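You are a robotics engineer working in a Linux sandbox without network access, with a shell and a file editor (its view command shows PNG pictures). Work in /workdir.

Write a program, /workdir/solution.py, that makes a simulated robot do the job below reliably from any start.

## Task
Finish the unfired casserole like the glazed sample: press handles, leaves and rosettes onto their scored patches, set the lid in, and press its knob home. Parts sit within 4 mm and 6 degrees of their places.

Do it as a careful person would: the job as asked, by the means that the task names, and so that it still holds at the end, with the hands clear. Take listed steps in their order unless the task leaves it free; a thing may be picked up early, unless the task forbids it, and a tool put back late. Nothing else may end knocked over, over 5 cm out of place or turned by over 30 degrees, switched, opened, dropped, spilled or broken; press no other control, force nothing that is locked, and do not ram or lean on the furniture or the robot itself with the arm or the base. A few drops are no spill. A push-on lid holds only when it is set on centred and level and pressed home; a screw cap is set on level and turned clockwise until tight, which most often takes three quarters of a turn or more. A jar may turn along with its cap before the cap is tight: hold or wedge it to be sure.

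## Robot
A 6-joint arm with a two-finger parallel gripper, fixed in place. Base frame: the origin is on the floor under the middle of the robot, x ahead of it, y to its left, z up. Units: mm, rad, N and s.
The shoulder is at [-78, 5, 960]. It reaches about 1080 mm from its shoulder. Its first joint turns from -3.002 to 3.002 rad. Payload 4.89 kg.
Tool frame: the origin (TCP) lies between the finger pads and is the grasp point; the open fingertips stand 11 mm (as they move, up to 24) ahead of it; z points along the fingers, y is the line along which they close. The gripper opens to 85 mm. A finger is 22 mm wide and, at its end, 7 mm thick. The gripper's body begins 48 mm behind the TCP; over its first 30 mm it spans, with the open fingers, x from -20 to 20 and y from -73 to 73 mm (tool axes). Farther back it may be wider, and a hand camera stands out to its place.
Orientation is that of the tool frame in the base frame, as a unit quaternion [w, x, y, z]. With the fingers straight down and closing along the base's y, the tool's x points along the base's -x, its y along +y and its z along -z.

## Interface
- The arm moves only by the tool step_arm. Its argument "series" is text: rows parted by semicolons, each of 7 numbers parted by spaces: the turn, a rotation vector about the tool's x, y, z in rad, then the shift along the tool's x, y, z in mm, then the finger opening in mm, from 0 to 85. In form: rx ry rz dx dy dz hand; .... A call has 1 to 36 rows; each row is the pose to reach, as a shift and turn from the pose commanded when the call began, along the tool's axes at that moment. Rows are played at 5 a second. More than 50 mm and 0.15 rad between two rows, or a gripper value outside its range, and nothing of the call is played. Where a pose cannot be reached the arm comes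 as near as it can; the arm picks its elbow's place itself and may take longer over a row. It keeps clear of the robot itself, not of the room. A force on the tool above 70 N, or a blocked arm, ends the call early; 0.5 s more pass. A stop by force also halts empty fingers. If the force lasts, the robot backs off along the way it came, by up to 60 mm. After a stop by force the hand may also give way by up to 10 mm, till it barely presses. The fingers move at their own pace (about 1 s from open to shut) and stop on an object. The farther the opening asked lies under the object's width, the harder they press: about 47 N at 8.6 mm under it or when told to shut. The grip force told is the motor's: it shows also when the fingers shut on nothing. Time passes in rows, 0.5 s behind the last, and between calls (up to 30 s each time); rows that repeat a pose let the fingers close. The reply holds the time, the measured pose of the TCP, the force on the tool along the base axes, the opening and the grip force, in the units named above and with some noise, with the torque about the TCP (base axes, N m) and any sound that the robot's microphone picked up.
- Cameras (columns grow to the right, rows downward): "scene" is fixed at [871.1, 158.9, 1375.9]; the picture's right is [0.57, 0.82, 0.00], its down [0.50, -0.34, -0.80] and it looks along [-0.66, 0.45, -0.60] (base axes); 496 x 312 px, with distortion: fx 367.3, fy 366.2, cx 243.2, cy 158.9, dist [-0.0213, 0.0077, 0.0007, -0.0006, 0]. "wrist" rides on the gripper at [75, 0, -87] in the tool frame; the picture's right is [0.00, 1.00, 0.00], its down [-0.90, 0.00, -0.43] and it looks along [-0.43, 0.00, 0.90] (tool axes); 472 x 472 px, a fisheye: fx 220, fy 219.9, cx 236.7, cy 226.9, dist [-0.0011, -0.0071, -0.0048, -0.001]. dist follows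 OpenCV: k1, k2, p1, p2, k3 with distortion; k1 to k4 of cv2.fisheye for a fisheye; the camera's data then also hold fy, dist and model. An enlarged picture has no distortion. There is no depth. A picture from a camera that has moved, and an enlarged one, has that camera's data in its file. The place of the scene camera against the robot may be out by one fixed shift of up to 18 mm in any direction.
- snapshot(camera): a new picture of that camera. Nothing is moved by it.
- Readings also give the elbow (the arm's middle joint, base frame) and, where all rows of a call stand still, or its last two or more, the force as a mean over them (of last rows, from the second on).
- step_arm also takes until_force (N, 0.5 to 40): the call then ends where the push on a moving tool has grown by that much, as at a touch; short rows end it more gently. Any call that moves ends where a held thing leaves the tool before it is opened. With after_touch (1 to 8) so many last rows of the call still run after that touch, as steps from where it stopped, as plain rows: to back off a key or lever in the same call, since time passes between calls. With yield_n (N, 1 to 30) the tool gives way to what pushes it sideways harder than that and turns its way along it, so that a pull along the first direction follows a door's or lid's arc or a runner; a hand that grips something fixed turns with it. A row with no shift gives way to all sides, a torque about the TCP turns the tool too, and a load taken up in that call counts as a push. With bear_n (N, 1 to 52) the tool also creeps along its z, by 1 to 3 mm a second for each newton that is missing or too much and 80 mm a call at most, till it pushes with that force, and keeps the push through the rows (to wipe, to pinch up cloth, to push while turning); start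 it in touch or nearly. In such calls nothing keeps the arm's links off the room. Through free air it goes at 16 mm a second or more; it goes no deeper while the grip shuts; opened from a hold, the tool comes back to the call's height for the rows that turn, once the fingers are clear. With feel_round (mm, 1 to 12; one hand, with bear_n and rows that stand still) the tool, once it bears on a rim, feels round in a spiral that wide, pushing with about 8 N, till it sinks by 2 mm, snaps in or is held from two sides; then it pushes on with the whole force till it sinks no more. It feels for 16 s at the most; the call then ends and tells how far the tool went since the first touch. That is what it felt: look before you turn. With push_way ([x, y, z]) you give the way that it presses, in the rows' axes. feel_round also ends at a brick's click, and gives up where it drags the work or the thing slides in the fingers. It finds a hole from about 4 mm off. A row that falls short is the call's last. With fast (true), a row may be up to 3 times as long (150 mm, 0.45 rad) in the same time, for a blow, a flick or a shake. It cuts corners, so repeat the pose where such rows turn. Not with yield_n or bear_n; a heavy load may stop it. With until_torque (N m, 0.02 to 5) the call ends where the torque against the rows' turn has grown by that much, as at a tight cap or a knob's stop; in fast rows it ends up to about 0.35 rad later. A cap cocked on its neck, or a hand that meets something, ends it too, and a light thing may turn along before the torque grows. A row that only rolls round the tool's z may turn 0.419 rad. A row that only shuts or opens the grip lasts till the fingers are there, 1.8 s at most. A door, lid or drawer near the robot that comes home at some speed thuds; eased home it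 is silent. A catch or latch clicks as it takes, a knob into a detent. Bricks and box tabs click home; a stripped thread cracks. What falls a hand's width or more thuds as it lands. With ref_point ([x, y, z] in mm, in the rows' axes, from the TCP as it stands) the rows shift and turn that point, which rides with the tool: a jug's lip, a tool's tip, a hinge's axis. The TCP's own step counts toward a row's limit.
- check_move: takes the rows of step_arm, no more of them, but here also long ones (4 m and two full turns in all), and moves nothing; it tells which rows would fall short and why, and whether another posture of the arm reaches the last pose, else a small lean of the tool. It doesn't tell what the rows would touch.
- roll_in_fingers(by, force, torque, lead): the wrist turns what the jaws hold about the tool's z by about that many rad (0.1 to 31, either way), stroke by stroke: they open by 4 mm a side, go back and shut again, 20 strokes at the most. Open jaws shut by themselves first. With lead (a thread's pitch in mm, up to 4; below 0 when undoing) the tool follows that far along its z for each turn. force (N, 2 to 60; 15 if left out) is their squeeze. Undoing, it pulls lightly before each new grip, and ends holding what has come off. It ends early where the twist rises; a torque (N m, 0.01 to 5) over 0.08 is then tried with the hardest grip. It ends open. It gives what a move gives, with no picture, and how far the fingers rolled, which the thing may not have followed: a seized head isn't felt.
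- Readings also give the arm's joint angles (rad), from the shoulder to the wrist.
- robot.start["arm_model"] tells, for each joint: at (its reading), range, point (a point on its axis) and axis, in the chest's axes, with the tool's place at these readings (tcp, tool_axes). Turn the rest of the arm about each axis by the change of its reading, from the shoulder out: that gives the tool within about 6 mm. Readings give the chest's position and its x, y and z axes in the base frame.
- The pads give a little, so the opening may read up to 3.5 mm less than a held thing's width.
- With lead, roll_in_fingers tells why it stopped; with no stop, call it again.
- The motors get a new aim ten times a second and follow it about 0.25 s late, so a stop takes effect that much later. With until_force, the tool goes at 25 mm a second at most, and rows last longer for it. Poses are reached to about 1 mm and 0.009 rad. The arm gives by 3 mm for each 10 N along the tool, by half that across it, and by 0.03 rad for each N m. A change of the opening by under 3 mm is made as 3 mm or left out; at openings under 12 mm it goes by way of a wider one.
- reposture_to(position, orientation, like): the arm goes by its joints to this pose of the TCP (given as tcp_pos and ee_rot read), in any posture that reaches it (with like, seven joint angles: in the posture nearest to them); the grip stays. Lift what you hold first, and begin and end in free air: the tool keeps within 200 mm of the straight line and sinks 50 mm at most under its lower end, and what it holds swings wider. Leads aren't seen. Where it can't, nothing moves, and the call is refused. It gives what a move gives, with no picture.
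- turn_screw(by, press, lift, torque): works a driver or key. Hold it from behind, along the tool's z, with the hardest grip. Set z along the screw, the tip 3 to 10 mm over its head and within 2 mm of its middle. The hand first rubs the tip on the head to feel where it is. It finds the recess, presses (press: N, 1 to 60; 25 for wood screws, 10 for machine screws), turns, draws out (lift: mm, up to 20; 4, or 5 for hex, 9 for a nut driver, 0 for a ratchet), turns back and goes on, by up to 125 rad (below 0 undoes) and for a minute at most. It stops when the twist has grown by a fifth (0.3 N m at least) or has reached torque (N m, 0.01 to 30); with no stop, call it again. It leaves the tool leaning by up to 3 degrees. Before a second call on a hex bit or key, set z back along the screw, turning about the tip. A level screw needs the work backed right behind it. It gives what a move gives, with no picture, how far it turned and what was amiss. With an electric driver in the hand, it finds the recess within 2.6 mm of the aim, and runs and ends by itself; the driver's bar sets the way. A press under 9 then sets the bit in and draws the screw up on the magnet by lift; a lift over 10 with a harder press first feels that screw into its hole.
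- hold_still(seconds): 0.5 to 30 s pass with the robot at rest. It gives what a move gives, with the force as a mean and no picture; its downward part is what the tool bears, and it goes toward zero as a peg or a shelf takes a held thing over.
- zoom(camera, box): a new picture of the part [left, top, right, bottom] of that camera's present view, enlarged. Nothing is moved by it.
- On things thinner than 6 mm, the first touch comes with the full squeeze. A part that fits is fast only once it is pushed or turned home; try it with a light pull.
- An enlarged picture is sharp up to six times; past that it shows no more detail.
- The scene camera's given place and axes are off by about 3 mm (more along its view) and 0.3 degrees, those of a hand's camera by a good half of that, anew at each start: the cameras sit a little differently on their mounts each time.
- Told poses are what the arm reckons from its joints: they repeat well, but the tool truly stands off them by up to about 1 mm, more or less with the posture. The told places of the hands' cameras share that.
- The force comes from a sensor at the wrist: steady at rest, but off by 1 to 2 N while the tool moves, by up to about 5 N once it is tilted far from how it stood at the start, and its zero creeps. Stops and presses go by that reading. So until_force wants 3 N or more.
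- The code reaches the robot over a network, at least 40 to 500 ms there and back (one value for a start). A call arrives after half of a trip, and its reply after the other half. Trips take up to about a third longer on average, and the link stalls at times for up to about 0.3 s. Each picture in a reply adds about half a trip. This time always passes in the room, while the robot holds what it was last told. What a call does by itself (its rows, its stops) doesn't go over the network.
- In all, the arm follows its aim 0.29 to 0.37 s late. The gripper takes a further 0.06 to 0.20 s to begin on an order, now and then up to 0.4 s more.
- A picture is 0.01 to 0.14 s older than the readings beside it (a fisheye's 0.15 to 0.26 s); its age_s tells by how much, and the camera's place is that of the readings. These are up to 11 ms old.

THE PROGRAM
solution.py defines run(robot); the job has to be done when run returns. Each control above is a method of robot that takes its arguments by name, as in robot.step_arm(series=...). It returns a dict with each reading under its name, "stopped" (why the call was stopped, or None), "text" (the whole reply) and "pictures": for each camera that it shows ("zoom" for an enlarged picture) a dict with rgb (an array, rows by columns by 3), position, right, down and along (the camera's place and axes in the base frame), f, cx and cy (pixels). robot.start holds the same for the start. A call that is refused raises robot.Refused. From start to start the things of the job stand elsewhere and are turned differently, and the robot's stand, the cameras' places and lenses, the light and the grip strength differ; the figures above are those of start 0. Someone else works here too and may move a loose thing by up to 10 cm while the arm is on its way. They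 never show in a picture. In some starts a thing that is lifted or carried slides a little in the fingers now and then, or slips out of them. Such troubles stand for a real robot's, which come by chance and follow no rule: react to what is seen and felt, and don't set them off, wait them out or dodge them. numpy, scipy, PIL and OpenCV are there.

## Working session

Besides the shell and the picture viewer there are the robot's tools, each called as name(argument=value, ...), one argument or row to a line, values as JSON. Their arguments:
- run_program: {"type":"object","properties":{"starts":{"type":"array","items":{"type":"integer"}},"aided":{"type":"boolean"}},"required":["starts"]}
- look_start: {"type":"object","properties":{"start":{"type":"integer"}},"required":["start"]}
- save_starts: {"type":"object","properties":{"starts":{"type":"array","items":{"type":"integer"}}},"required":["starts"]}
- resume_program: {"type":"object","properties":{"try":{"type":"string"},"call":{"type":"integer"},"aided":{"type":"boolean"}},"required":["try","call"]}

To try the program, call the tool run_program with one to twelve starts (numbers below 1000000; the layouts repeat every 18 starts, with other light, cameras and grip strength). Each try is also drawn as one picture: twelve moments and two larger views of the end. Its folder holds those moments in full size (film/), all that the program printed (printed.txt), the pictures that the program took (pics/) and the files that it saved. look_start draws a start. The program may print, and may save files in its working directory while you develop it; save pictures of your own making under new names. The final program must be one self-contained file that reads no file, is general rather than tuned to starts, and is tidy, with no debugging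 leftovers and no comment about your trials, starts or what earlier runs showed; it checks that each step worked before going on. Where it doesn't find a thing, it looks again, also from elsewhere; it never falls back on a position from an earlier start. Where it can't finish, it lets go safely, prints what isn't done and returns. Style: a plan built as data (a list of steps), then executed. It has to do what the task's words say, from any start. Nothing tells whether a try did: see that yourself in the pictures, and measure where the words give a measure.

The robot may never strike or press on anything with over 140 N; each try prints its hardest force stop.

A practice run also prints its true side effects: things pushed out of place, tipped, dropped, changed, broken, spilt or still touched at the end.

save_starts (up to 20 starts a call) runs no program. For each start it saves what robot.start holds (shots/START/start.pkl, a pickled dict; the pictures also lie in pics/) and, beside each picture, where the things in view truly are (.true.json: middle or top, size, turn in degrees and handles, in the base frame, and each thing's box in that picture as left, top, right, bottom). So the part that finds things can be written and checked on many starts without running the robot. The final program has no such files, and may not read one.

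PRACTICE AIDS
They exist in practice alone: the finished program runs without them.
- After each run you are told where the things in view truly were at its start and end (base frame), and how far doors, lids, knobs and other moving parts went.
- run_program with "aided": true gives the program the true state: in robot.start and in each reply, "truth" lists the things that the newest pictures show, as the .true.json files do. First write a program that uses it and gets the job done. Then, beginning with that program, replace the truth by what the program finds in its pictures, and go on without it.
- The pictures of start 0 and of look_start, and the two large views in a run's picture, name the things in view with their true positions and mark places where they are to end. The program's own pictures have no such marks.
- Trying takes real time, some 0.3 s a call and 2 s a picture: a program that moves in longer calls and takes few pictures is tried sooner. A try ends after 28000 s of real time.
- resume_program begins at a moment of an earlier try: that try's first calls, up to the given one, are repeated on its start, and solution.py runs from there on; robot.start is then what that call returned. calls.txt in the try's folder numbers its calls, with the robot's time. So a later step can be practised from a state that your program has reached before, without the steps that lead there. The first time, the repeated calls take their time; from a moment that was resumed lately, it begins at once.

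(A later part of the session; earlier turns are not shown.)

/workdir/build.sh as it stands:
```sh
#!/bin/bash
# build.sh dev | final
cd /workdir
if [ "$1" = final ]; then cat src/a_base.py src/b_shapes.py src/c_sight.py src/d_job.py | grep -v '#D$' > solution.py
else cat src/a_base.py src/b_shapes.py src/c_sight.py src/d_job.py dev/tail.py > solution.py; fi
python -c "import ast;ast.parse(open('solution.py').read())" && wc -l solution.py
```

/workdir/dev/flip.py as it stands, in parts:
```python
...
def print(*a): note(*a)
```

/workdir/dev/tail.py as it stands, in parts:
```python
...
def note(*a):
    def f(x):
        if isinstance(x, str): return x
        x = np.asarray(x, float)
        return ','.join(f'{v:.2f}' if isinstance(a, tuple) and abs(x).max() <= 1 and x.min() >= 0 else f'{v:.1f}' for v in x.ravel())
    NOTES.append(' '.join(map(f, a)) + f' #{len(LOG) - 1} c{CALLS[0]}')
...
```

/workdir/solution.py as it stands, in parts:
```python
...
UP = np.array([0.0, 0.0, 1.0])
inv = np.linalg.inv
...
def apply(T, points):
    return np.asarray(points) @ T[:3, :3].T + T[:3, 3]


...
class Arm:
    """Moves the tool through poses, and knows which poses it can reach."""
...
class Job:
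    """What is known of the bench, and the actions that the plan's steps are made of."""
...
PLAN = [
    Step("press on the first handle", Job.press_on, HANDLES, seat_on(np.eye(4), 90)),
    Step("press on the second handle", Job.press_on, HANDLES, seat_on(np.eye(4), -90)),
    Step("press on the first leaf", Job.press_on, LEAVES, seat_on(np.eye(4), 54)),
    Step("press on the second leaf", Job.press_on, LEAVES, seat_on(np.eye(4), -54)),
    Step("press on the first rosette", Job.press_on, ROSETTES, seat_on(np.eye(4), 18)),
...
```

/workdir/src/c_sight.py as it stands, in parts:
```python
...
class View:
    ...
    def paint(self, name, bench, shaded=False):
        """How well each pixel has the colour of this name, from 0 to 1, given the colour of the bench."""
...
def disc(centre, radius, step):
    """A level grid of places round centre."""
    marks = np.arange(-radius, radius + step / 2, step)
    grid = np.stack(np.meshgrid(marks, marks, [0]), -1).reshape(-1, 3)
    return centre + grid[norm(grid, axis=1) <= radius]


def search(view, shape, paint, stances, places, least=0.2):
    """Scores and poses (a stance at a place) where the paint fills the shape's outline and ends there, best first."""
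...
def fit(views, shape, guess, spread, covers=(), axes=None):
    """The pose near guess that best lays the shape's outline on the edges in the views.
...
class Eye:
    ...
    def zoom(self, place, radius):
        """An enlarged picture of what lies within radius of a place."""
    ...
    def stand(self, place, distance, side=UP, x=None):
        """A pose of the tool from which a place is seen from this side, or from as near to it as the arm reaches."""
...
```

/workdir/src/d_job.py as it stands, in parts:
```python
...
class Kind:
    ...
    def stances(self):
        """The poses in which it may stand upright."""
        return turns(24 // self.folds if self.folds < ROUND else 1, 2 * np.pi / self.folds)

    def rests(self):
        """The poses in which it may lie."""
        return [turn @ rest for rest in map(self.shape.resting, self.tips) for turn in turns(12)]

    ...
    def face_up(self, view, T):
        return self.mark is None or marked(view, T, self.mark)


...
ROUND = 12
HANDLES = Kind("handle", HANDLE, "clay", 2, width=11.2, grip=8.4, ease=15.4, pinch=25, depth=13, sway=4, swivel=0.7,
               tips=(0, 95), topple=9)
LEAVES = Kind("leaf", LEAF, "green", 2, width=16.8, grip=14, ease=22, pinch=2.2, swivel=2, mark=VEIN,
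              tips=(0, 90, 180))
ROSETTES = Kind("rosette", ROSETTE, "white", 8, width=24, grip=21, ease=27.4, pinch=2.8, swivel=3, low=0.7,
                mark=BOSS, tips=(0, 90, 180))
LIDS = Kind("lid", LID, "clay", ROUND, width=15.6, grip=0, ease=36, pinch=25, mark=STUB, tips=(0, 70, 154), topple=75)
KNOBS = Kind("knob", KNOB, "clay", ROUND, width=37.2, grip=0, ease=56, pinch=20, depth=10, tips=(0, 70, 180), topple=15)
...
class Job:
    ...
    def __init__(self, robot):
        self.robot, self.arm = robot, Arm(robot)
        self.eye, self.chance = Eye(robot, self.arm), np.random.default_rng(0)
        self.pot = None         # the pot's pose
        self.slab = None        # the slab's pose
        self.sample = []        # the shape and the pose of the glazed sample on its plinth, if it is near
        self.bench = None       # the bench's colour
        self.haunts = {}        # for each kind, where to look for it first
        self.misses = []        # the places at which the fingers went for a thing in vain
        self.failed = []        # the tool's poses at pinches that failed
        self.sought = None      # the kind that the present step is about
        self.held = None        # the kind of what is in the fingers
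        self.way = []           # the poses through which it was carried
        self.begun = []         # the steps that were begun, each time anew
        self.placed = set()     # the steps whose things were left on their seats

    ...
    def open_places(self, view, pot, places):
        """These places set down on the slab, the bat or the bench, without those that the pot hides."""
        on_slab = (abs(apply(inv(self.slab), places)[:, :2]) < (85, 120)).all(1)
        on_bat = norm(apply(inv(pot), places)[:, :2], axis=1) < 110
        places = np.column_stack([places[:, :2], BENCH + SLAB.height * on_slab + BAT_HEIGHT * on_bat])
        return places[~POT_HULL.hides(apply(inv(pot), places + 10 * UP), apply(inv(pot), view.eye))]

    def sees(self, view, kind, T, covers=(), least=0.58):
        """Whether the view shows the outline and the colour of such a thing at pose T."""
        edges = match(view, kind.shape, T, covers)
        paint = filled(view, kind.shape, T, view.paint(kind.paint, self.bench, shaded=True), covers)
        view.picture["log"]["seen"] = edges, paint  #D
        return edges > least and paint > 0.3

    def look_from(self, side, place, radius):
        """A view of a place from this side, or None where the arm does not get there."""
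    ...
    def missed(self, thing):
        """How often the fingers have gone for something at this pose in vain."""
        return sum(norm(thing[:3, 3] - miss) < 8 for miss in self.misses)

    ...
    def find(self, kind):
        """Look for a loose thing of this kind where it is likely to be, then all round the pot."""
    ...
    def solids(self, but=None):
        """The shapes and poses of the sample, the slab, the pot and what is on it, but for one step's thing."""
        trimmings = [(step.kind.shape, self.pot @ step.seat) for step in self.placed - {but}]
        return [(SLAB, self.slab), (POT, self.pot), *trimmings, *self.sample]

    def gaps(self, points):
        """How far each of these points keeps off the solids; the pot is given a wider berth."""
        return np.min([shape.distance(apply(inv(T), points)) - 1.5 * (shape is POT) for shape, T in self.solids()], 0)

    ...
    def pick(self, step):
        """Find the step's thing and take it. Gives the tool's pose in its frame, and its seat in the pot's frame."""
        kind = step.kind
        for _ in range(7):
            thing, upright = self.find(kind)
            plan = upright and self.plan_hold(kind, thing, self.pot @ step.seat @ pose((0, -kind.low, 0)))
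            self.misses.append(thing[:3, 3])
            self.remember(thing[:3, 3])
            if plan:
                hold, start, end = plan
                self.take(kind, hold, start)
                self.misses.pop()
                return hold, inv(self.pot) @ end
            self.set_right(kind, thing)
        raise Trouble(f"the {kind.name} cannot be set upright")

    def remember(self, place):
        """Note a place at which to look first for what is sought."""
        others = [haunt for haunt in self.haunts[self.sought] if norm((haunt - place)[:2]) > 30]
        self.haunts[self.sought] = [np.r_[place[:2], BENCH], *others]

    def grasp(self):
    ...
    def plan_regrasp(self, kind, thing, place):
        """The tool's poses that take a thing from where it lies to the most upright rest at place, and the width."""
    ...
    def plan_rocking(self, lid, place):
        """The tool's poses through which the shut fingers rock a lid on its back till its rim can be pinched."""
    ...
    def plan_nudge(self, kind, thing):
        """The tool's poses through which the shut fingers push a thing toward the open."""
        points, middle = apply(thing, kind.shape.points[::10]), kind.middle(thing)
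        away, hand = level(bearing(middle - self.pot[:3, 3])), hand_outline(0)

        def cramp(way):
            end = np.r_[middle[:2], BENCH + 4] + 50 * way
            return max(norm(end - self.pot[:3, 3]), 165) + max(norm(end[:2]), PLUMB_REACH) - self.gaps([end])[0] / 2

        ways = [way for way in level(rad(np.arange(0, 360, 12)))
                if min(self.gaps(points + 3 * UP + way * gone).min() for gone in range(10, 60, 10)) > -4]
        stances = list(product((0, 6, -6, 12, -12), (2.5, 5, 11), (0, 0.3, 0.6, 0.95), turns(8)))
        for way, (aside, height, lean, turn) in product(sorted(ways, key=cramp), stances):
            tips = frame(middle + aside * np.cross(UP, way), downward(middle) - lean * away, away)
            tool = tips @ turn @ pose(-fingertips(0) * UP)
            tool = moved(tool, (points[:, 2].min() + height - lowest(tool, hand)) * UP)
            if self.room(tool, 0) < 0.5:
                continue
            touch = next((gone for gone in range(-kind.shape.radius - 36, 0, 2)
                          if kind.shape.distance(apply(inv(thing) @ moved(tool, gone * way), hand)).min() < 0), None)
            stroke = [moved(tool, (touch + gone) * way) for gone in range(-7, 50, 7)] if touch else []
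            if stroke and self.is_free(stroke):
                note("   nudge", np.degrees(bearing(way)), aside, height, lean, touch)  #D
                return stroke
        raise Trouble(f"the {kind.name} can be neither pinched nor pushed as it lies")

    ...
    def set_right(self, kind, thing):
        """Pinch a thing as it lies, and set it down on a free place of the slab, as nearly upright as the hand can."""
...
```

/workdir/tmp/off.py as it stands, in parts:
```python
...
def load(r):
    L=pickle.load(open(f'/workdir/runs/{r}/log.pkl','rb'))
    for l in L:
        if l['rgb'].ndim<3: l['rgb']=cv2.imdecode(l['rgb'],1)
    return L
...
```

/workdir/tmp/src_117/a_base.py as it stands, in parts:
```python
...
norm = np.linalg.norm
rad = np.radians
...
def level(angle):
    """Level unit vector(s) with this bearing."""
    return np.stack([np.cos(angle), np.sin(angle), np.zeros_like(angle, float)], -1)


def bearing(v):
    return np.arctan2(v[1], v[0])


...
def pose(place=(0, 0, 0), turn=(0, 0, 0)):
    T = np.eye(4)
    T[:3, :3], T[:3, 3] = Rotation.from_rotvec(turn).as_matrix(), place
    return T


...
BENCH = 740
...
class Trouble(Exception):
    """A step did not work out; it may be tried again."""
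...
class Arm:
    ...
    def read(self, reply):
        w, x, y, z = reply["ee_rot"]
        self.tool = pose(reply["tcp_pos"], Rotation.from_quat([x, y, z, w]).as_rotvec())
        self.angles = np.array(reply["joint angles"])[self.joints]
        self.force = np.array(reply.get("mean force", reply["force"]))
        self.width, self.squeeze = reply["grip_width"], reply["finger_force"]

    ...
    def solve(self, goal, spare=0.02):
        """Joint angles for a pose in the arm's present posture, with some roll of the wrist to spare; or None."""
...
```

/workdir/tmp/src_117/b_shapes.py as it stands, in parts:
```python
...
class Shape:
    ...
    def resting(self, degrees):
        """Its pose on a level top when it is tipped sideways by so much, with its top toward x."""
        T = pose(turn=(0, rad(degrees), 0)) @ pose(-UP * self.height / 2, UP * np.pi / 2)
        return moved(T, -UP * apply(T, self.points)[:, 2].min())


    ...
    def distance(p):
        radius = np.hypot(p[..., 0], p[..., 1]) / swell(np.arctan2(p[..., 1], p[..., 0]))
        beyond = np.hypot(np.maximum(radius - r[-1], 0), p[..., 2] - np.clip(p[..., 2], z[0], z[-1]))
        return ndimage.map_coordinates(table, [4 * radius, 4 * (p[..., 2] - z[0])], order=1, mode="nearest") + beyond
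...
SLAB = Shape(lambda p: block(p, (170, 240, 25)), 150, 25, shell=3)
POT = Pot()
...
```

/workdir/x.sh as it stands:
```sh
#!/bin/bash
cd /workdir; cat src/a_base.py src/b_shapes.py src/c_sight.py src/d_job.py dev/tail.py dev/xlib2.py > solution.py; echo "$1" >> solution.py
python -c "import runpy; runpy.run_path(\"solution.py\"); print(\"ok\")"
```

View /workdir/tmp/m.png

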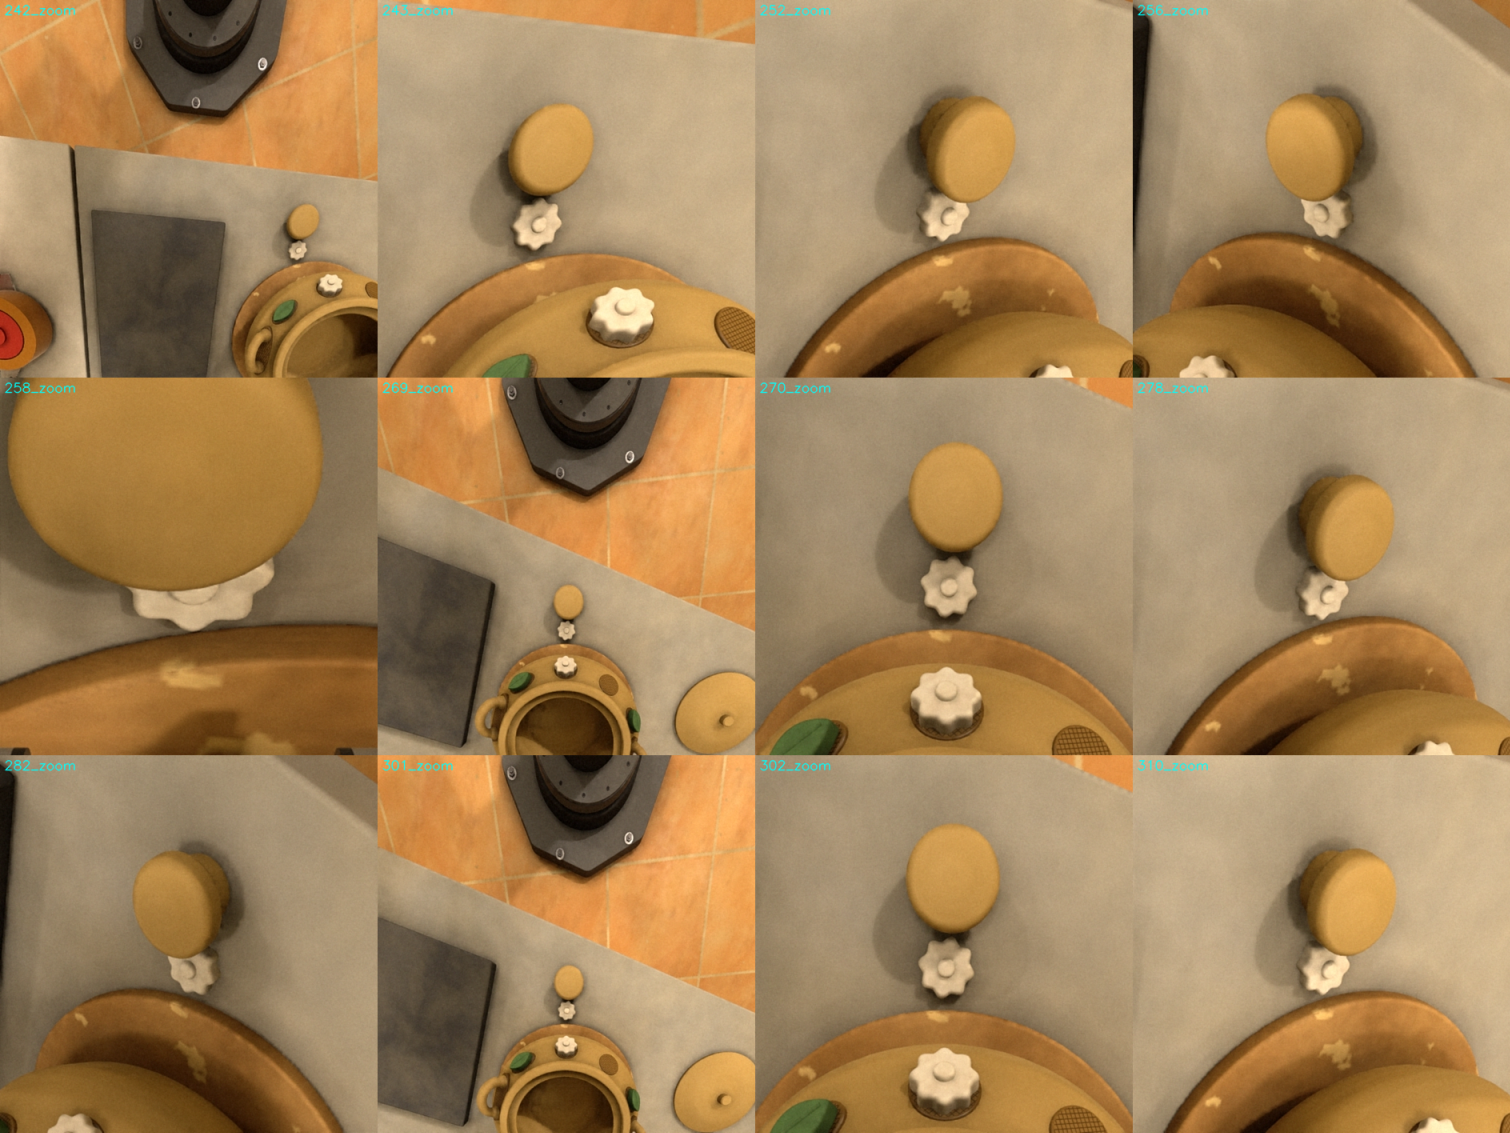

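```bash
cd /workdir && cp -r src tmp/src_130 && ./build.sh dev && cat >> solution.py <<'EOF'
_rtp = Job.round_the_pot
def rtp(self, hold, end):
    r = _rtp(self, hold, end)
    note("route", *[apply(T @ inv(hold), (0, 0, 0)) for T in r[::2]])
    return r
Job.round_the_pot = rtp
_play = Arm.play
def play(self, poses, hand=None, **o):
    try: return _play(self, poses, hand, **o)
    except Slipped:
        note("SLIP at", apply(self.tool, UP * 24), "force", self.force)
        raise
Arm.play = play
PLAN[5:] = []
EOF
```

```text
1564 solution.py
```

run_program(
  starts=[5001],
)

```text
start 5001: the program ran to its end; ended at 312 s after 163 calls; force stops 0; side effects: none; picture: runs/131_start5001/film.png
truly, at the start (base frame, mm): loop handle middle [558.0, 583.0, 780.0], turned 46.0 degrees; loop handle middle [615.0, 527.0, 780.0], turned 46.0 degrees; clay leaf middle [502.0, 525.0, 769.0], turned -44.0 degrees; clay leaf middle [559.0, 470.0, 769.0], turned -44.0 degrees; clay rosette middle [446.0, 468.0, 769.0], turned -44.0 degrees; clay rosette middle [504.0, 412.0, 769.0], turned -44.0 degrees; knobless lid middle [162.0, 774.0, 757.0], turned 59.0 degrees; clay knob middle [311.0, 534.0, 754.0], turned -57.0 degrees; slate slab middle [531.0, 497.0, 752.0], turned -44.0 degrees; red tape gun middle [704.0, 342.0, 769.0], turned 55.0 degrees
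truly, at the end (base frame, mm): loop handle middle [452.0, 606.0, 844.0], turned 45.0 degrees; loop handle middle [315.0, 746.0, 844.0], turned 45.0 degrees; clay leaf middle [397.0, 587.0, 836.0], turned -171.0 degrees; clay leaf middle [293.0, 688.0, 836.0], turned 82.0 degrees; clay rosette middle [446.0, 468.0, 769.0], turned -44.0 degrees; clay rosette middle [342.0, 595.0, 836.0], turned 64.0 degrees; knobless lid middle [162.0, 774.0, 757.0], turned 59.0 degrees; clay knob middle [311.0, 534.0, 754.0], turned -57.0 degrees; unfired casserole middle [382.0, 676.0, 803.0], turned -45.0 degrees; slate slab middle [531.0, 497.0, 752.0], turned -44.0 degrees; glazed sample middle [527.0, 986.0, 929.0], turned -45.0 degrees
truly, parts that move: brown carton left wall turns from 90 (shut) to 0 (open) degrees: 2 at the start, 2 to 2 on the way, 2 at the end; brown carton left bottom flap turns from 90 (shut) to 0 (open) degrees: 0 at the start, 0 to 0 on the way, 0 at the end; brown carton front bottom flap turns from 90 (shut) to 0 (open) degrees: 0 at the start, 0 to 0 on the way, 0 at the end
The casserole is finished. #64 c163
```

```bash
cd /workdir && cut -c1-330 $(ls -d runs/*_start5001 | sort -V | tail -1)/notes.txt
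```

```text
survey 0.97,0.31,0.88,0.45 #1 c2
   lid 163.2,774.0 613.2,1032.0 #1 c2
   knob 313.2,534.0 82.2,882.0 #1 c2
pot 385.5,676.2 -135.0 mount -0.8,0.2,2.3 0.97,0.90,0.94 #5 c10
sample -322.1,-123.2 0.66 #7 c13
   found handle 558.1,584.0,765.0 45.7 #9 c16
handle at 557.4,583.3,765.0 lean 0.00 11.2 21.3 #11 c21
route 557.5,583.2,808.0 501.3,580.8,808.0 #11 c21
   touch 1.3,-0.3,-0.0,-0.4 proud 0.00 #14 c29
   force 3.8 #14 c31
   eased 1.6,-0.3,-0.2,-0.5 gap 0.91 #16 c35
   check -0.9,-0.0,-1.5,0.4 0.72,1.00 #18 c41
   found handle 615.3,528.4,765.0 45.7 #20 c44
handle at 614.5,527.1,765.0 lean 10.0 11.2 21.5 #22 c49
route 615.0,527.3,808.0 523.9,529.4,808.0 459.7,545.6,808.0 426.7,531.7,808.0 391.3,526.1,808.0 355.6,529.0,808.0 321.6,540.3,785.0 291.3,559.3,785.0 266.3,585.0,785.0 248.2,615.9,756.0 237.8,650.2,756.0 235.9,685.9,785.0 242.6,721.1,785.0 257.3,753.8,785.0 279.5,781.9,785.0 #22 c49
   touch -1.5,0.4,-0.2,-0.3 proud -3.9 #25 c60
   force 4.2 #25 c60
   eased -1.4,0.4,0.0,-0.2 gap 1.5 #27 c64
   check -2.0,-0.1,-2.5,-1.3 0.75,1.00 #29 c70
   found leaf 502.3,526.7,765.0 135.9 #31 c73
leaf at 501.6,525.2,765.0 lean 0.00 16.8 17.5 #33 c78
route 501.6,526.0,785.3 462.7,544.5,785.3 443.9,539.6,785.3 426.4,533.1,785.3 408.1,528.9,785.3 #33 c78
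   touch -0.0,-0.6,0.0,-0.4 proud -0.1 #36 c87
   force 3.7 #36 c87
   eased -0.1,-0.6,0.0,-0.7 gap 2.6 #38 c91
   check 0.0,0.6,0.0,-0.4 0.95,0.99 #40 c97
   found leaf 560.0,470.8,765.0 135.5 #42 c101
leaf at 559.8,469.9,765.0 lean 0.00 16.8 16.6 #44 c107
route 560.0,470.1,785.3 476.4,496.9,785.3 421.6,525.3,785.3 385.9,526.7,785.3 351.5,530.2,785.0 318.9,541.5,785.0 289.7,559.9,785.0 265.5,584.6,785.0 247.5,614.1,756.0 225.1,644.6,756.0 233.9,681.4,785.0 #44 c107
   touch 0.8,0.3,-0.2,1.0 proud 0.55 #47 c116
   force 5.0 #47 c117
   eased 0.7,0.2,-0.0,0.6 gap 2.6 #49 c121
   check 1.0,0.0,0.0,1.0 0.97,1.00 #51 c127
   found rosette 504.1,413.5,765.0 0.60 #53 c130
rosette at 503.3,412.7,765.0 lean 0.00 24.0 17.6 #55 c135
route 503.6,413.2,785.0 428.8,458.3,785.0 380.5,520.1,785.0 347.6,531.4,785.0 316.3,542.7,785.0 #55 c135
   touch 2.6,-0.1,0.2,0.6 proud 0.27 #58 c144
   touch -0.8,0.2,-0.1,0.2 proud 0.02 #60 c151
   force 3.1 #60 c151
   eased -0.6,0.1,-0.2,0.3 gap 2.0 #62 c155
   check -0.5,-0.5,0.0,0.4 0.89,0.83 #64 c162
The casserole is finished. #64 c163
```

```bash
cd /workdir && ./build.sh final && cat tmp/pl.py; tail -15 tmp/pl_after.txt; cat tmp/off.py | head -40; nproc; grep -n "def look_for" -A 26 src/d_job.py; grep -n "def plan_nudge" -A 92 src/d_job.py | sed -n 20,64p
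```

```text
1486 solution.py
exec(open('/workdir/tmp/off.py').read().split('def tpot')[0]); exec(open('/workdir/src/d_job.py').read())
LOG=[]; tag=lambda:''
def note(*a): print(*[x if isinstance(x,str) else np.round(x,1) for x in a],end=' ')
K={'HANDLE':HANDLES,'LEAF':LEAVES,'ROSETTE':ROSETTES,'LID':LIDS,'KNOB':KNOBS}
def job(case):
    r,i,s,T,c=case
    class R: start=pickle.load(open(f'shots/{r.split("start")[1]}/start.pkl','rb'))
    j=Job(R); j.slab,j.pot=c[0][1],c[1][1]; j.solids=lambda:[(globals()[a],b) for a,b in c]
    j.arm.angles=j.arm.solve(j.eye.stand(j.slab[:3,3],400)); return j
cases=pickle.load(open('tmp/cases.pkl','rb'))
if __name__=='__main__':
  for n,case in enumerate(cases):
    if len(sys.argv)>1 and str(n) not in sys.argv[1:]: continue
    r,i,s,T,c=case; j=job(case); k=K[s]; t=time.time()
    if hasattr(j,'settled'): T=j.settled(k,T)
    print(n,r[-3:],i,s,k.middle(T),round(np.degrees(np.arccos(T[2,2]))),end=' ')
    try: j.plan_regrasp(k,T,apply(j.slab,UP*25)) or j.plan_nudge(k,T)
    except Trouble as e: print('NONE grips',len(list(j.grips(k,T))),end=' ')
    print(round(time.time()-t,1),'s')
56 101 44 HANDLE [359.  623.4 750.7] 102    regrasp 6 133.0 lean 31.9 -44.0 w 15.3 tip 28.3 room 1.2 2.3 s
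57 101 80 HANDLE [357.9 615.4 749.8] 112    nudge -144.0 -6 11 0.3 -28 2.5 s
58 101 94 HANDLE [356.  610.7 749.9] 113    nudge -144.0 -12 5 0.3 -30 2.6 s
59 101 136 HANDLE [334.9 596.3 750.3] 115    regrasp 5 171.1 lean 46.4 -44.0 w 14.9 tip 52.1 room 0.9 2.3 s
60 101 150 HANDLE [463.5 587.8 772. ] 97    regrasp 201 88.4 lean -30.0 60.0 w 57.5 tip 7.2 room 2.2 2.6 s
61 101 297 LEAF [300.4 577.8 748.5] 93    regrasp 12 49.7 lean 60.1 44.0 w 8.3 tip 46.0 room 1.7 0.9 s
62 102 26 HANDLE [450.3 515.3 751.9] 126    regrasp 6 125.3 lean -32.0 60.0 w 57.5 tip 37.1 room 2.2 2.0 s
63 102 53 HANDLE [539.6 419.4 771.9] 97    regrasp 213 48.8 lean 52.0 -44.0 w 57.5 tip 0.7 room 3.2 2.5 s
64 106 44 HANDLE [400.5 566.8 771.7] 95    regrasp 178 41.4 lean 60.0 -35.4 w 57.5 tip 0.0 room 2.6 2.5 s
65 106 62 HANDLE [468.3 525.5 781. ] 1    regrasp 1708 -6.7 lean 0.0 1.0 w 11.4 tip 0.0 room 14.2 6.3 s
66 106 117 LEAF [259.  513.2 745.6] 171    regrasp 4 151.5 lean -16.5 60.0 w 16.8 tip 99.1 room 0.8 0.9 s
67 106 132 LEAF [248.7 515.6 744.3] 179    regrasp 14 168.7 lean -30.0 60.0 w 32 tip 88.9 room 1.5 1.0 s
68 106 142 LEAF [389.4 489.8 773.5] 88    regrasp 146 38.7 lean 0.0 60.0 w 32 tip 27.8 room 2.7 1.2 s
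69 106 156 LEAF [432.2 494.5 772.7] 28    regrasp 8 70.2 lean 19.9 -10.0 w 32 tip 0.0 room 0.6 0.8 s
70 106 169 LEAF [430.9 492.1 769.4] 179    regrasp 82 130.9 lean -44.0 60.0 w 16.8 tip 76.6 room 0.6 1.0 s
import sys,pickle,time,glob,re
exec(''.join(open('/workdir/src/'+f).read() for f in ('a_base.py','b_shapes.py','c_sight.py')))
np.set_printoptions(precision=1,suppress=True,linewidth=200)
RUNS=['039_start1','040_start0','040_start5','040_start10','040_start14','040_start16']
def load(r):
    L=pickle.load(open(f'/workdir/runs/{r}/log.pkl','rb'))
    for l in L:
        if l['rgb'].ndim<3: l['rgb']=cv2.imdecode(l['rgb'],1)
    return L
def V(l,m=np.zeros(3)):
    v=View(l,l['tool'],l['w'],m); v.l=l; return v
def draw(v,items,txt='',k=1):
    im=np.ascontiguousarray(v.picture['rgb'][...,::-1]); im=cv2.resize(im,None,fx=k,fy=k,interpolation=cv2.INTER_CUBIC)
    for (s,T,*c),col in zip(items,[(255,255,0),(255,0,255),(0,0,255),(0,255,0)]*3):
        for p in v.outline(s,T,*c)[1]: cv2.circle(im,tuple(np.int32(((p+.5)*k-.5)*16)),8,col,-1,cv2.LINE_AA,4)
    cv2.putText(im,txt,(4,14),0,0.5,(255,255,255),1,cv2.LINE_AA); return im
def sheet(ims,n,sz=None,name='m'):
    ims=[cv2.resize(i,(sz,sz),interpolation=cv2.INTER_AREA) if sz else i for i in ims]
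    while len(ims)%n: ims.append(np.zeros_like(ims[0]))
    cv2.imwrite(f'/workdir/tmp/{name}.png',np.vstack([np.hstack(ims[r:r+n]) for r in range(0,len(ims),n)]))
def tpot(l):
    t=[t for t in l['truth'] if t['name']=='unfired casserole']
    return pose((*t[0]['centre'][:2],740),UP*rad(t[0]['yaw']+270)) if t else l['pot']
def tpart(l,name):
    v=V(l); c=[t for t in l['truth'] if t['name']==name and t['centre'][2]<800]
    t=min(c,key=lambda t:norm(v.project(np.array(t['centre']))-236)); return pose((*t['centre'][:2],round(t['foot_top_z'][0]/5)*5),UP*rad(t['yaw']))
def diff(A,B): D=inv(A)@B; return np.r_[D[:3,3],np.degrees(turn_of(D))]
NAMES={'loop handle':HANDLE,'clay leaf':LEAF,'clay rosette':ROSETTE,'knobless lid':LID,'clay knob':KNOB}
MOUNTS=dict(zip(RUNS,pickle.load(open('/workdir/tmp/mounts.pkl','rb'))))
def VM(l,r):
    M=MOUNTS[r]; v=V(l,M[:3]); R=l['tool'][:3,:3]; v.camera[:3,:3]=R@pose(turn=rad(M[3:]))[:3,:3]@R.T@v.camera[:3,:3]; return v
def vote(acc,v,shape,T,to2d,R=3,covers=()):
    P,px,out=v.outline(shape,T,covers); eye=apply(inv(T),v.eye)
    allp,alln=shape.outline(eye); from scipy.spatial import cKDTree; N=alln[cKDTree(allp).query(P)[1]]
    s=np.arange(-R,R+.01,.05); Q=P+N*s[:,None,None]; e=(sample(v.edges(0),v.project(apply(T,Q)))*doubled(out)).sum(-1)
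    k=e.argmax(0); ok=e.max(0)>.5; acc.append((to2d(Q[k,np.arange(len(k))])[ok],to2d(P)[ok]))
def plot(acc,lo,hi,k,grid):
    im=np.full((int((hi[1]-lo[1])*k),int((hi[0]-lo[0])*k),3),255,np.uint8); f=lambda p:np.int32(np.stack([(p[...,0]-lo[0])*k,(hi[1]-p[...,1])*k],-1))
    for x in np.arange(np.ceil(lo[0]/grid)*grid,hi[0],grid): cv2.line(im,tuple(f(np.array([x,lo[1]]))),tuple(f(np.array([x,hi[1]]))),(215,215,215)); cv2.putText(im,f'{x:g}',(int((x-lo[0])*k)+1,12),0,.35,(0,0,0))
    for y in np.arange(np.ceil(lo[1]/grid)*grid,hi[1],grid): cv2.line(im,tuple(f(np.array([lo[0],y]))),tuple(f(np.array([hi[0],y]))),(215,215,215)); cv2.putText(im,f'{y:g}',(0,int((hi[1]-y)*k)-1),0,.35,(0,0,0))
2
260:    def look_for(self, kind, centre, side):
261-        """A loose thing of this kind near a place: its pose and whether it stands upright, or None."""
262-        wide = self.look_from(side, centre, 195)
263-        if wide is None:
264-            return None
265-        paint, places = wide.paint(kind.paint, self.bench), self.open_places(wide, self.pot, disc(centre, 195, 2.5))
266-        for _, guess in search(wide, kind.shape, paint, kind.stances(), places):
267-            view = self.eye.zoom(kind.middle(guess), kind.shape.radius + 25)
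268-            thing = fit([view], kind.shape, guess, (3, 3, 0, 0, 0, 8 * (kind.folds < ROUND)))
269-            if kind.face_up(view, thing) and self.sees(view, kind, thing, least=0.85) and not self.missed(thing):
270-                note("  ", "found", kind.name, thing[:3, 3], np.degrees(bearing(thing[:3, 0])))  #D
271-                return thing, True
272-        guesses = search(wide, kind.shape, paint, kind.rests(), places, least=0.12)
273-        spots = [np.r_[kind.middle(T)[:2], lowest(T, kind.shape.points)] for _, T in guesses]
274-        if kind.folds == ROUND and norm((centre - self.pot[:3, 3])[:2]) < 90:
275-            spots.insert(0, np.r_[centre[:2], BENCH + 125])
276-        for spot, view in [(spot, self.eye.zoom(spot, kind.shape.radius + 35)) for spot in spots]:
277-            thing = self.locate(kind, spot, view)
278-            if thing is not None and self.missed(thing) < 6:
279-                upright = lean_of(thing) > 176 and kind.face_up(view, thing) and not self.missed(thing)
280-                return frame(thing[:3, 3], UP, thing[:3, 0]) if upright else thing, upright
281-        return None
282-
283-    def missed(self, thing):
284-        """How often the fingers have gone for something at this pose in vain."""
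285-        return sum(norm(thing[:3, 3] - miss) < 8 for miss in self.misses)
286-
574-                          if kind.shape.distance(apply(inv(thing) @ moved(tool, gone * way), hand)).min() < 0), None)
575-            stroke = [moved(tool, (touch + gone) * way) for gone in range(-7, 50, 7)] if touch else []
576-            if stroke and self.is_free(stroke):
577-                note("   nudge", np.degrees(bearing(way)), aside, height, lean, touch)  #D
578-                return stroke
579-        raise Trouble(f"the {kind.name} can be neither pinched nor pushed as it lies")
580-
581-    def reach_in(self, kind, tool, opening):
582-        """Bring the fingers to a pose beside a thing, feeling for anything in their way."""
583-        arm, (above, leaning, *way) = self.arm, way_out(tool)[::-1]
584-        arm.travel(above, hand=opening)
585-        if arm.move(leaning, touch=10) or arm.move(*way, tool, step=5, touch=4) and norm((arm.tool - tool)[:3, 3]) > 2:
586-            arm.move(*(T for T in (*way[::-1], leaning) if T[2, 3] > arm.tool[2, 3] + 3), above)
587-            raise Trouble(f"the fingers met something beside the {kind.name}")
588-
589-    def back_out(self):
590-        way = way_out(self.arm.aim)
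591-        self.arm.withdraw((way[2] - self.arm.aim)[:3, 3])
592-        self.arm.move(*way[3:])
593-
594-    def nudge(self, kind, thing, place):
595-        """Push a thing that cannot be pinched as it lies."""
596-        on_back = kind is LIDS and lean_of(thing) < 40
597-        stroke = on_back and self.plan_rocking(thing, place) or self.plan_nudge(kind, thing)
598-        self.reach_in(kind, stroke[0], 0)
599-        self.arm.move(stroke[-1], step=3, touch=10)
600-        note("   pushed", norm((self.arm.aim - stroke[0])[:3, 3]))  #D
601-        self.arm.withdraw((stroke[0] - stroke[1])[:3, 3] / 2)
602-        self.back_out()
603-        self.track_pot(self.look_at_pot(self.pot, 0))
604-
605-    def set_right(self, kind, thing):
606-        """Pinch a thing as it lies, and set it down on a free place of the slab, as nearly upright as the hand can."""
607-        arm, place = self.arm, self.free_place()
608-        plan = self.plan_regrasp(kind, thing, place)
609-        if plan is None:
610-            return self.nudge(kind, thing, place)
611-        start, end, width = plan
612-        self.failed.append(start)
613-        self.reach_in(kind, start, width + kind.spare)
614-        self.held, self.way = replace(kind, grip=width - 3, ease=width + kind.spare), [arm.aim]
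615-        for grip in width - np.array([3, 6, 8]) if kind.grip else [0]:
616-            arm.still(6, grip)
617-            if arm.width > grip + 2:
618-                break
```

```bash
cd /workdir && python - <<'EOF'
p='src/d_job.py'; s=open(p).read()
def rep(a,b):
    global s
    assert s.count(a)==1,(s.count(a),a)
    s=s.replace(a,b)
rep('''        self.bench = None       # the bench's colour
''','''        self.neighbours = []    # the kinds and the poses of the loose things beside one that is being set right
        self.bench = None       # the bench's colour
''')
rep('''    def look_for(self, kind, centre, side):
''','''    def standing(self, kind, wide, places):
        """The poses of the things of this kind that stand upright at any of these places in the present view."""
        for _, guess in search(wide, kind.shape, wide.paint(kind.paint, self.bench), kind.stances(), places):
            view = self.eye.zoom(kind.middle(guess), kind.shape.radius + 25)
            thing = fit([view], kind.shape, guess, (3, 3, 0, 0, 0, 8 * (kind.folds < ROUND)))
            if kind.face_up(view, thing) and self.sees(view, kind, thing, least=0.85):
                note("  ", "found", kind.name, thing[:3, 3], np.degrees(bearing(thing[:3, 0])))  #D
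                yield thing

    def find_neighbours(self, kind, thing):
        """The kinds and the poses of the other loose things that stand near a thing."""
        middle = kind.middle(thing)
        wide = self.look_from(UP, middle, 195)
        for other in self.haunts if wide else ():
            places = self.open_places(wide, self.pot, disc(middle, kind.shape.radius + other.shape.radius + 70, 2.5))
            yield from ((other, T) for T in self.standing(other, wide, places) if norm(other.middle(T) - middle) > 15)

    def look_for(self, kind, centre, side):
''')
rep('''        paint, places = wide.paint(kind.paint, self.bench), self.open_places(wide, self.pot, disc(centre, 195, 2.5))
        for _, guess in search(wide, kind.shape, paint, kind.stances(), places):
            view = self.eye.zoom(kind.middle(guess), kind.shape.radius + 25)
            thing = fit([view], kind.shape, guess, (3, 3, 0, 0, 0, 8 * (kind.folds < ROUND)))
            if kind.face_up(view, thing) and self.sees(view, kind, thing, least=0.85) and not self.missed(thing):
                note("  ", "found", kind.name, thing[:3, 3], np.degrees(bearing(thing[:3, 0])))  #D
                return thing, True
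        guesses = search(wide, kind.shape, paint, kind.rests(), places, least=0.12)
''','''        places = self.open_places(wide, self.pot, disc(centre, 195, 2.5))
        for thing in self.standing(kind, wide, places):
            if not self.missed(thing):
                return thing, True
        guesses = search(wide, kind.shape, wide.paint(kind.paint, self.bench), kind.rests(), places, least=0.12)
''')
rep('''        """The shapes and poses of the sample, the slab, the pot and what is on it, but for one step's thing."""
        trimmings = [(step.kind.shape, self.pot @ step.seat) for step in self.placed - {but}]
        return [(SLAB, self.slab), (POT, self.pot), *trimmings, *self.sample]
''','''        """The shapes and poses of all that is known to stand in the way, but for one step's thing."""
        trimmings = [(step.kind.shape, self.pot @ step.seat) for step in self.placed - {but}]
        loose = [(kind.shape, T) for kind, T in self.neighbours]
        return [(SLAB, self.slab), (POT, self.pot), *trimmings, *loose, *self.sample]
''')
open(p,'w').write(s)
EOF
cat > tmp/nb.py <<'EOF'
exec(open('/workdir/tmp/pl.py').read().split('def job')[0])
class R: start=pickle.load(open('shots/15/start.pkl','rb'))
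j=Job(R); j.pot=pose((383,674,740),UP*rad(-134)); j.slab=pose((531,497,740),UP*rad(-44)); j.placed=set(PLAN[:5])
j.arm.angles=j.arm.solve(j.eye.stand(j.slab[:3,3],400))
def attempt(k,T,nb):
    j.neighbours=nb; t=time.time()
    try: r='R' if j.plan_regrasp(k,T,apply(j.slab,UP*25)) else ('N' if j.plan_nudge(k,T) else '-')
    except Trouble as e: r='-'
    print(r,round(time.time()-t,1),'s',end=' | '); return r
T=pose((327,561,740),UP*rad(53)); K0=pose((311,533.5,740))
attempt(ROSETTES,T,[]); print(); attempt(ROSETTES,T,[(KNOBS,K0)]); print(); attempt(KNOBS,K0,[(ROSETTES,T)]); print()
def note(*a): pass
rng=np.random.default_rng(int(sys.argv[1])); n=0
while n<int(sys.argv[2]):
    k=[HANDLES,LEAVES,ROSETTES][n%3]; o=[KNOBS,KNOBS,LIDS][rng.integers(3)]
    b=rad(rng.uniform(-100,30)); O=pose(apply(j.pot,level(b)*(o.shape.radius+rng.uniform(130,170))))
    T=pose(O[:3,3]+level(rng.uniform(0,7))*(o.shape.radius+k.shape.radius+rng.uniform(-10,6)),UP*rng.uniform(0,7))@k.shape.resting(k.tips[-1] if k is HANDLES or rng.random()<.5 else 0)
    j.neighbours=[(o,O)]; P=apply(T,k.shape.points[::10])
    if j.gaps(P).min()<-0.5 or norm((k.middle(T)-j.pot[:3,3])[:2])>185: continue
    n+=1; print(n,k.name,o.name,round(norm((k.middle(T)-j.pot[:3,3])[:2])),round(o.shape.distance(apply(inv(O),P)).min()),end=' : ')
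    attempt(k,T,[])
    if attempt(k,T,[(o,O)])=='-': attempt(o,O,[(k,T)])
    print(flush=True)
EOF
(OMP_NUM_THREADS=1 timeout 550 python tmp/nb.py 1 18 > tmp/o1.txt 2>&1 &) ; OMP_NUM_THREADS=1 timeout 550 python tmp/nb.py 2 18 > tmp/o2.txt 2>&1; sleep 15; cat tmp/o1.txt tmp/o2.txt
```

```text
   regrasp 36 -2.4 lean 0.0 0.0 w 24 tip 0.0 room 2.5 R 5.4 s | 
   regrasp 4 17.9 lean -30.0 -30.0 w 24 tip 0.0 room 1.2 R 5.9 s | 
   regrasp 740 -4.0 lean 0.0 0.0 w 37.2 tip 0.0 room 11.9 R 9.1 s | 
1 handle knob 180 19 : R 4.3 s | R 4.5 s | 
2 leaf knob 138 8 : R 1.4 s | R 1.5 s | 
3 rosette knob 182 1 : R 5.6 s | R 5.9 s | 
4 handle knob 173 12 : R 4.3 s | R 4.4 s | 
5 leaf knob 180 5 : R 1.4 s | R 1.4 s | 
6 rosette knob 148 8 : R 5.5 s | R 5.6 s | 
7 handle lid 152 4 : R 4.0 s | R 4.2 s | 
8 leaf lid 133 7 : R 1.3 s | R 1.4 s | 
9 rosette knob 170 1 : R 5.4 s | R 5.7 s | 
10 handle lid 143 3 : R 4.2 s | R 4.4 s | 
11 leaf knob 166 6 : R 1.4 s | N 6.0 s | 
12 rosette knob 154 8 : R 5.3 s | R 5.6 s | 
13 handle knob 146 1 : R 4.1 s | R 4.3 s | 
14 leaf knob 128 7 : R 1.3 s | - 7.3 s | R 8.6 s | 
15 rosette knob 143 10 : R 5.3 s | R 5.5 s | 
16 handle lid 131 18 : R 4.0 s | R 4.3 s | 
17 leaf knob 156 9 : R 1.4 s | R 1.4 s | 
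18 rosette knob 173 4 : R 5.2 s | R 5.5 s | 
   regrasp 36 -2.4 lean 0.0 0.0 w 24 tip 0.0 room 2.5 R 5.4 s | 
   regrasp 4 17.9 lean -30.0 -30.0 w 24 tip 0.0 room 1.2 R 5.8 s | 
   regrasp 740 -4.0 lean 0.0 0.0 w 37.2 tip 0.0 room 11.9 R 9.0 s | 
1 handle knob 134 12 : R 4.2 s | R 4.4 s | 
2 leaf lid 144 10 : R 1.5 s | R 1.5 s | 
3 rosette knob 148 5 : R 5.5 s | R 6.0 s | 
4 handle knob 177 2 : R 4.4 s | R 4.5 s | 
5 leaf knob 146 6 : R 1.5 s | N 14.6 s | 
6 rosette knob 128 8 : R 5.3 s | - 14.0 s | R 9.0 s | 
7 handle knob 183 2 : R 4.2 s | R 4.7 s | 
8 leaf knob 174 19 : R 1.4 s | R 1.5 s | 
9 rosette knob 140 9 : R 5.4 s | R 5.7 s | 
10 handle knob 174 17 : R 4.2 s | R 4.3 s | 
11 leaf knob 171 3 : R 1.4 s | R 1.5 s | 
12 rosette knob 151 13 : R 5.4 s | R 5.6 s | 
13 handle knob 137 15 : R 4.1 s | R 4.3 s | 
14 leaf knob 166 8 : R 1.4 s | R 1.4 s | 
15 rosette knob 140 0 : R 5.3 s | R 5.5 s | 
16 handle knob 180 17 : R 4.0 s | R 4.3 s | 
17 leaf lid 131 10 : R 1.3 s | R 1.4 s | 
18 rosette knob 176 4 : R 5.1 s | R 5.5 s | 
```

```bash
cd /workdir && python - <<'EOF'
p='src/d_job.py'; s=open(p).read()
def rep(a,b):
    global s
    assert s.count(a)==1,(s.count(a),a)
    s=s.replace(a,b)
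a=s.index('    def find_neighbours'); b=s.index('    def look_for')
s=s[:a]+'''    def find_neighbours(self, kind, thing):
        """Note the other loose things that stand near a thing, which the fingers have to keep off."""
        middle = kind.middle(thing)
        wide = self.look_from(UP, middle, 195)
        if wide is None:
            return
        places = self.open_places(wide, self.pot, disc(middle, 160, 2.5))
        self.neighbours = [(other, T) for other in self.haunts for T in self.standing(other, wide, places)
                           if norm((other.middle(T) - middle)[:2]) > 15]
        for other, T in self.neighbours:
            if other.folds == ROUND:
                self.remember(T[:3, 3], other)

'''+s[b:]
rep('''        for _ in range(7):
            thing, upright = self.find(kind)
''','''        for _ in range(7):
            self.neighbours = []
            thing, upright = self.find(kind)
''')
rep('''            self.set_right(kind, thing)
''','''            self.find_neighbours(kind, thing)
            self.set_right(kind, thing)
''')
rep('''    def remember(self, place):
        """Note a place at which to look first for what is sought."""
        others = [haunt for haunt in self.haunts[self.sought] if norm((haunt - place)[:2]) > 30]
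        self.haunts[self.sought] = [np.r_[place[:2], BENCH], *others]
''','''    def remember(self, place, kind=None):
        """Note a place at which to look first for this kind, or else for what is sought."""
        kind = kind or self.sought
        others = [haunt for haunt in self.haunts[kind] if norm((haunt - place)[:2]) > 30]
        self.haunts[kind] = [np.r_[place[:2], BENCH], *others]
''')
rep('''        """The tool's poses through which the shut fingers push a thing toward the open."""''','''        """The tool's poses through which the shut fingers push a thing toward the open; or None."""''')
rep('''        raise Trouble(f"the {kind.name} can be neither pinched nor pushed as it lies")

''','''        return None

    def plan_clearing(self, kind, thing):
        """The tool's poses through which the shut fingers push a thing's nearest neighbour away from it; or None."""
        if not self.neighbours:
            return None
        gaps = [other.shape.distance(apply(inv(T), [kind.middle(thing)])) for other, T in self.neighbours]
        nearest = self.neighbours.pop(np.argmin(gaps))
        self.neighbours.append((kind, thing))
        note("   clearing", nearest[0].name)  #D
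        return self.plan_nudge(*nearest)

''')
rep('''        """Push a thing that cannot be pinched as it lies."""''','''        """Push a thing that cannot be pinched as it lies, or else what hems it in."""''')
rep('''        stroke = on_back and self.plan_rocking(thing, place) or self.plan_nudge(kind, thing)
''','''        stroke = (on_back and self.plan_rocking(thing, place) or self.plan_nudge(kind, thing)
                  or self.plan_clearing(kind, thing))
        if stroke is None:
            raise Trouble(f"the {kind.name} can be neither pinched nor pushed as it lies")
''')
open(p,'w').write(s)
EOF
cat > tmp/nb2.py <<'EOF'
exec(open('/workdir/tmp/nb.py').read().split('T=pose((327')[0])
rng=np.random.default_rng(int(sys.argv[1])); n=0
while n<int(sys.argv[2]):
    k=[LEAVES,ROSETTES][n%2]; o=[KNOBS,KNOBS,LIDS][rng.integers(3)]
    b=rad(rng.uniform(-100,30)); O=pose(apply(j.pot,level(b)*(o.shape.radius+rng.uniform(125,150))))
    T=pose(O[:3,3]+level(rng.uniform(0,7))*(o.shape.radius+k.shape.radius+rng.uniform(-10,6)),UP*rng.uniform(0,7))@k.shape.resting(k.tips[-1] if k is HANDLES or rng.random()<.5 else 0)
    j.neighbours=[(o,O)]; P=apply(T,k.shape.points[::10])
    if j.gaps(P).min()<-0.5 or norm((k.middle(T)-j.pot[:3,3])[:2])>130: continue
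    n+=1; print(n,k.name,o.name,round(np.degrees(b)),round(norm((k.middle(T)-j.pot[:3,3])[:2])),round(o.shape.distance(apply(inv(O),P)).min()),end=' : ')
    if attempt(k,T,[(o,O)])=='-':
        t=time.time(); print('C' if j.plan_clearing(k,T) else 'NONE',round(time.time()-t),end='')
    print(flush=True)
EOF
OMP_NUM_THREADS=1 timeout 550 python tmp/nb2.py 1 12 > tmp/o1.txt 2>&1 & OMP_NUM_THREADS=1 timeout 550 python tmp/nb2.py 2 12 > tmp/o2.txt 2>&1; wait; cat tmp/o1.txt tmp/o2.txt
./x.sh "def body(j): again(j, range(5), 5, 7, 12); _print(*NOTES, sep=chr(10))"
```

```text
1 leaf knob 24 130 9 :    nudge -36.0 12 5 0.6 -13 N 3.0 s | 
2 rosette knob -47 125 9 :    regrasp 10 146.9 lean -44.0 60.0 w 24 tip 76.0 room 0.2 R 5.6 s | 
3 leaf knob -64 128 12 :    nudge 96.0 -6 5 0.6 -11 N 1.9 s | 
4 rosette lid -72 125 7 :    regrasp 22 139.8 lean -44.0 60.0 w 24 tip 76.0 room 0.6 R 5.7 s | 
5 leaf lid -49 125 1 :    nudge -96.0 0 5 0.6 -25 N 1.9 s | 
6 rosette knob -67 128 7 :    nudge 156.0 -12 5 0.6 -19 N 11.9 s | 
7 leaf knob -67 129 13 :    nudge 96.0 -6 2.5 1.0 -15 N 2.0 s | 
8 rosette knob -17 125 4 :    regrasp 4 19.8 lean 30.0 30.0 w 24 tip 0.0 room 1.0 R 5.7 s | 
9 leaf knob -71 125 4 : - 7.0 s |    clearing knob    nudge 72.0 0 2.5 0 -36 C 0
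10 rosette knob -25 127 6 :    nudge 108.0 -12 5 0.3 -17 N 8.2 s | 
11 leaf knob -17 124 17 :    nudge -96.0 0 5 1.0 -11 N 1.8 s | 
12 rosette knob 26 126 5 :    regrasp 5 1.9 lean 0.0 0.0 w 24 tip 0.0 room 0.5 R 5.6 s | 
1 leaf lid -21 129 12 :    regrasp 10 40.5 lean -30.0 -30.0 w 32 tip 0.0 room 1.3 R 1.4 s | 
2 rosette knob -39 128 2 :    nudge -84.0 12 5 0.3 -19 N 7.8 s | 
3 leaf knob 5 125 12 :    nudge 144.0 -12 5 0.6 -21 N 3.8 s | 
4 rosette knob 28 125 5 :    nudge -24.0 12 5 0.3 -17 N 8.2 s | 
5 leaf knob -22 125 11 :    regrasp 4 42.4 lean -30.0 -30.0 w 32 tip 0.0 room 1.3 R 1.5 s | 
6 rosette knob -80 128 8 :    regrasp 4 22.9 lean 30.0 30.0 w 24 tip 0.0 room 1.2 R 5.7 s | 
7 leaf knob -6 130 10 :    regrasp 7 140.1 lean -30.0 60.0 w 16.8 tip 90.0 room 1.1 R 1.4 s | 
8 rosette knob 15 126 13 :    regrasp 6 19.1 lean -30.0 -30.0 w 24 tip 0.0 room 0.9 R 5.6 s | 
9 leaf lid -3 127 6 :    nudge -60.0 0 5 0.6 -19 N 1.9 s | 
10 rosette knob -53 124 6 : - 10.5 s |    clearing knob    nudge 96.0 0 2.5 0.3 -36 C 0
11 leaf knob -3 127 5 :    nudge -72.0 12 5 1.0 -13 N 2.0 s | 
12 rosette knob -71 130 10 :    regrasp 12 149.1 lean -30.0 60.0 w 24 tip 90.0 room 1.0 R 5.7 s | 
ok
```

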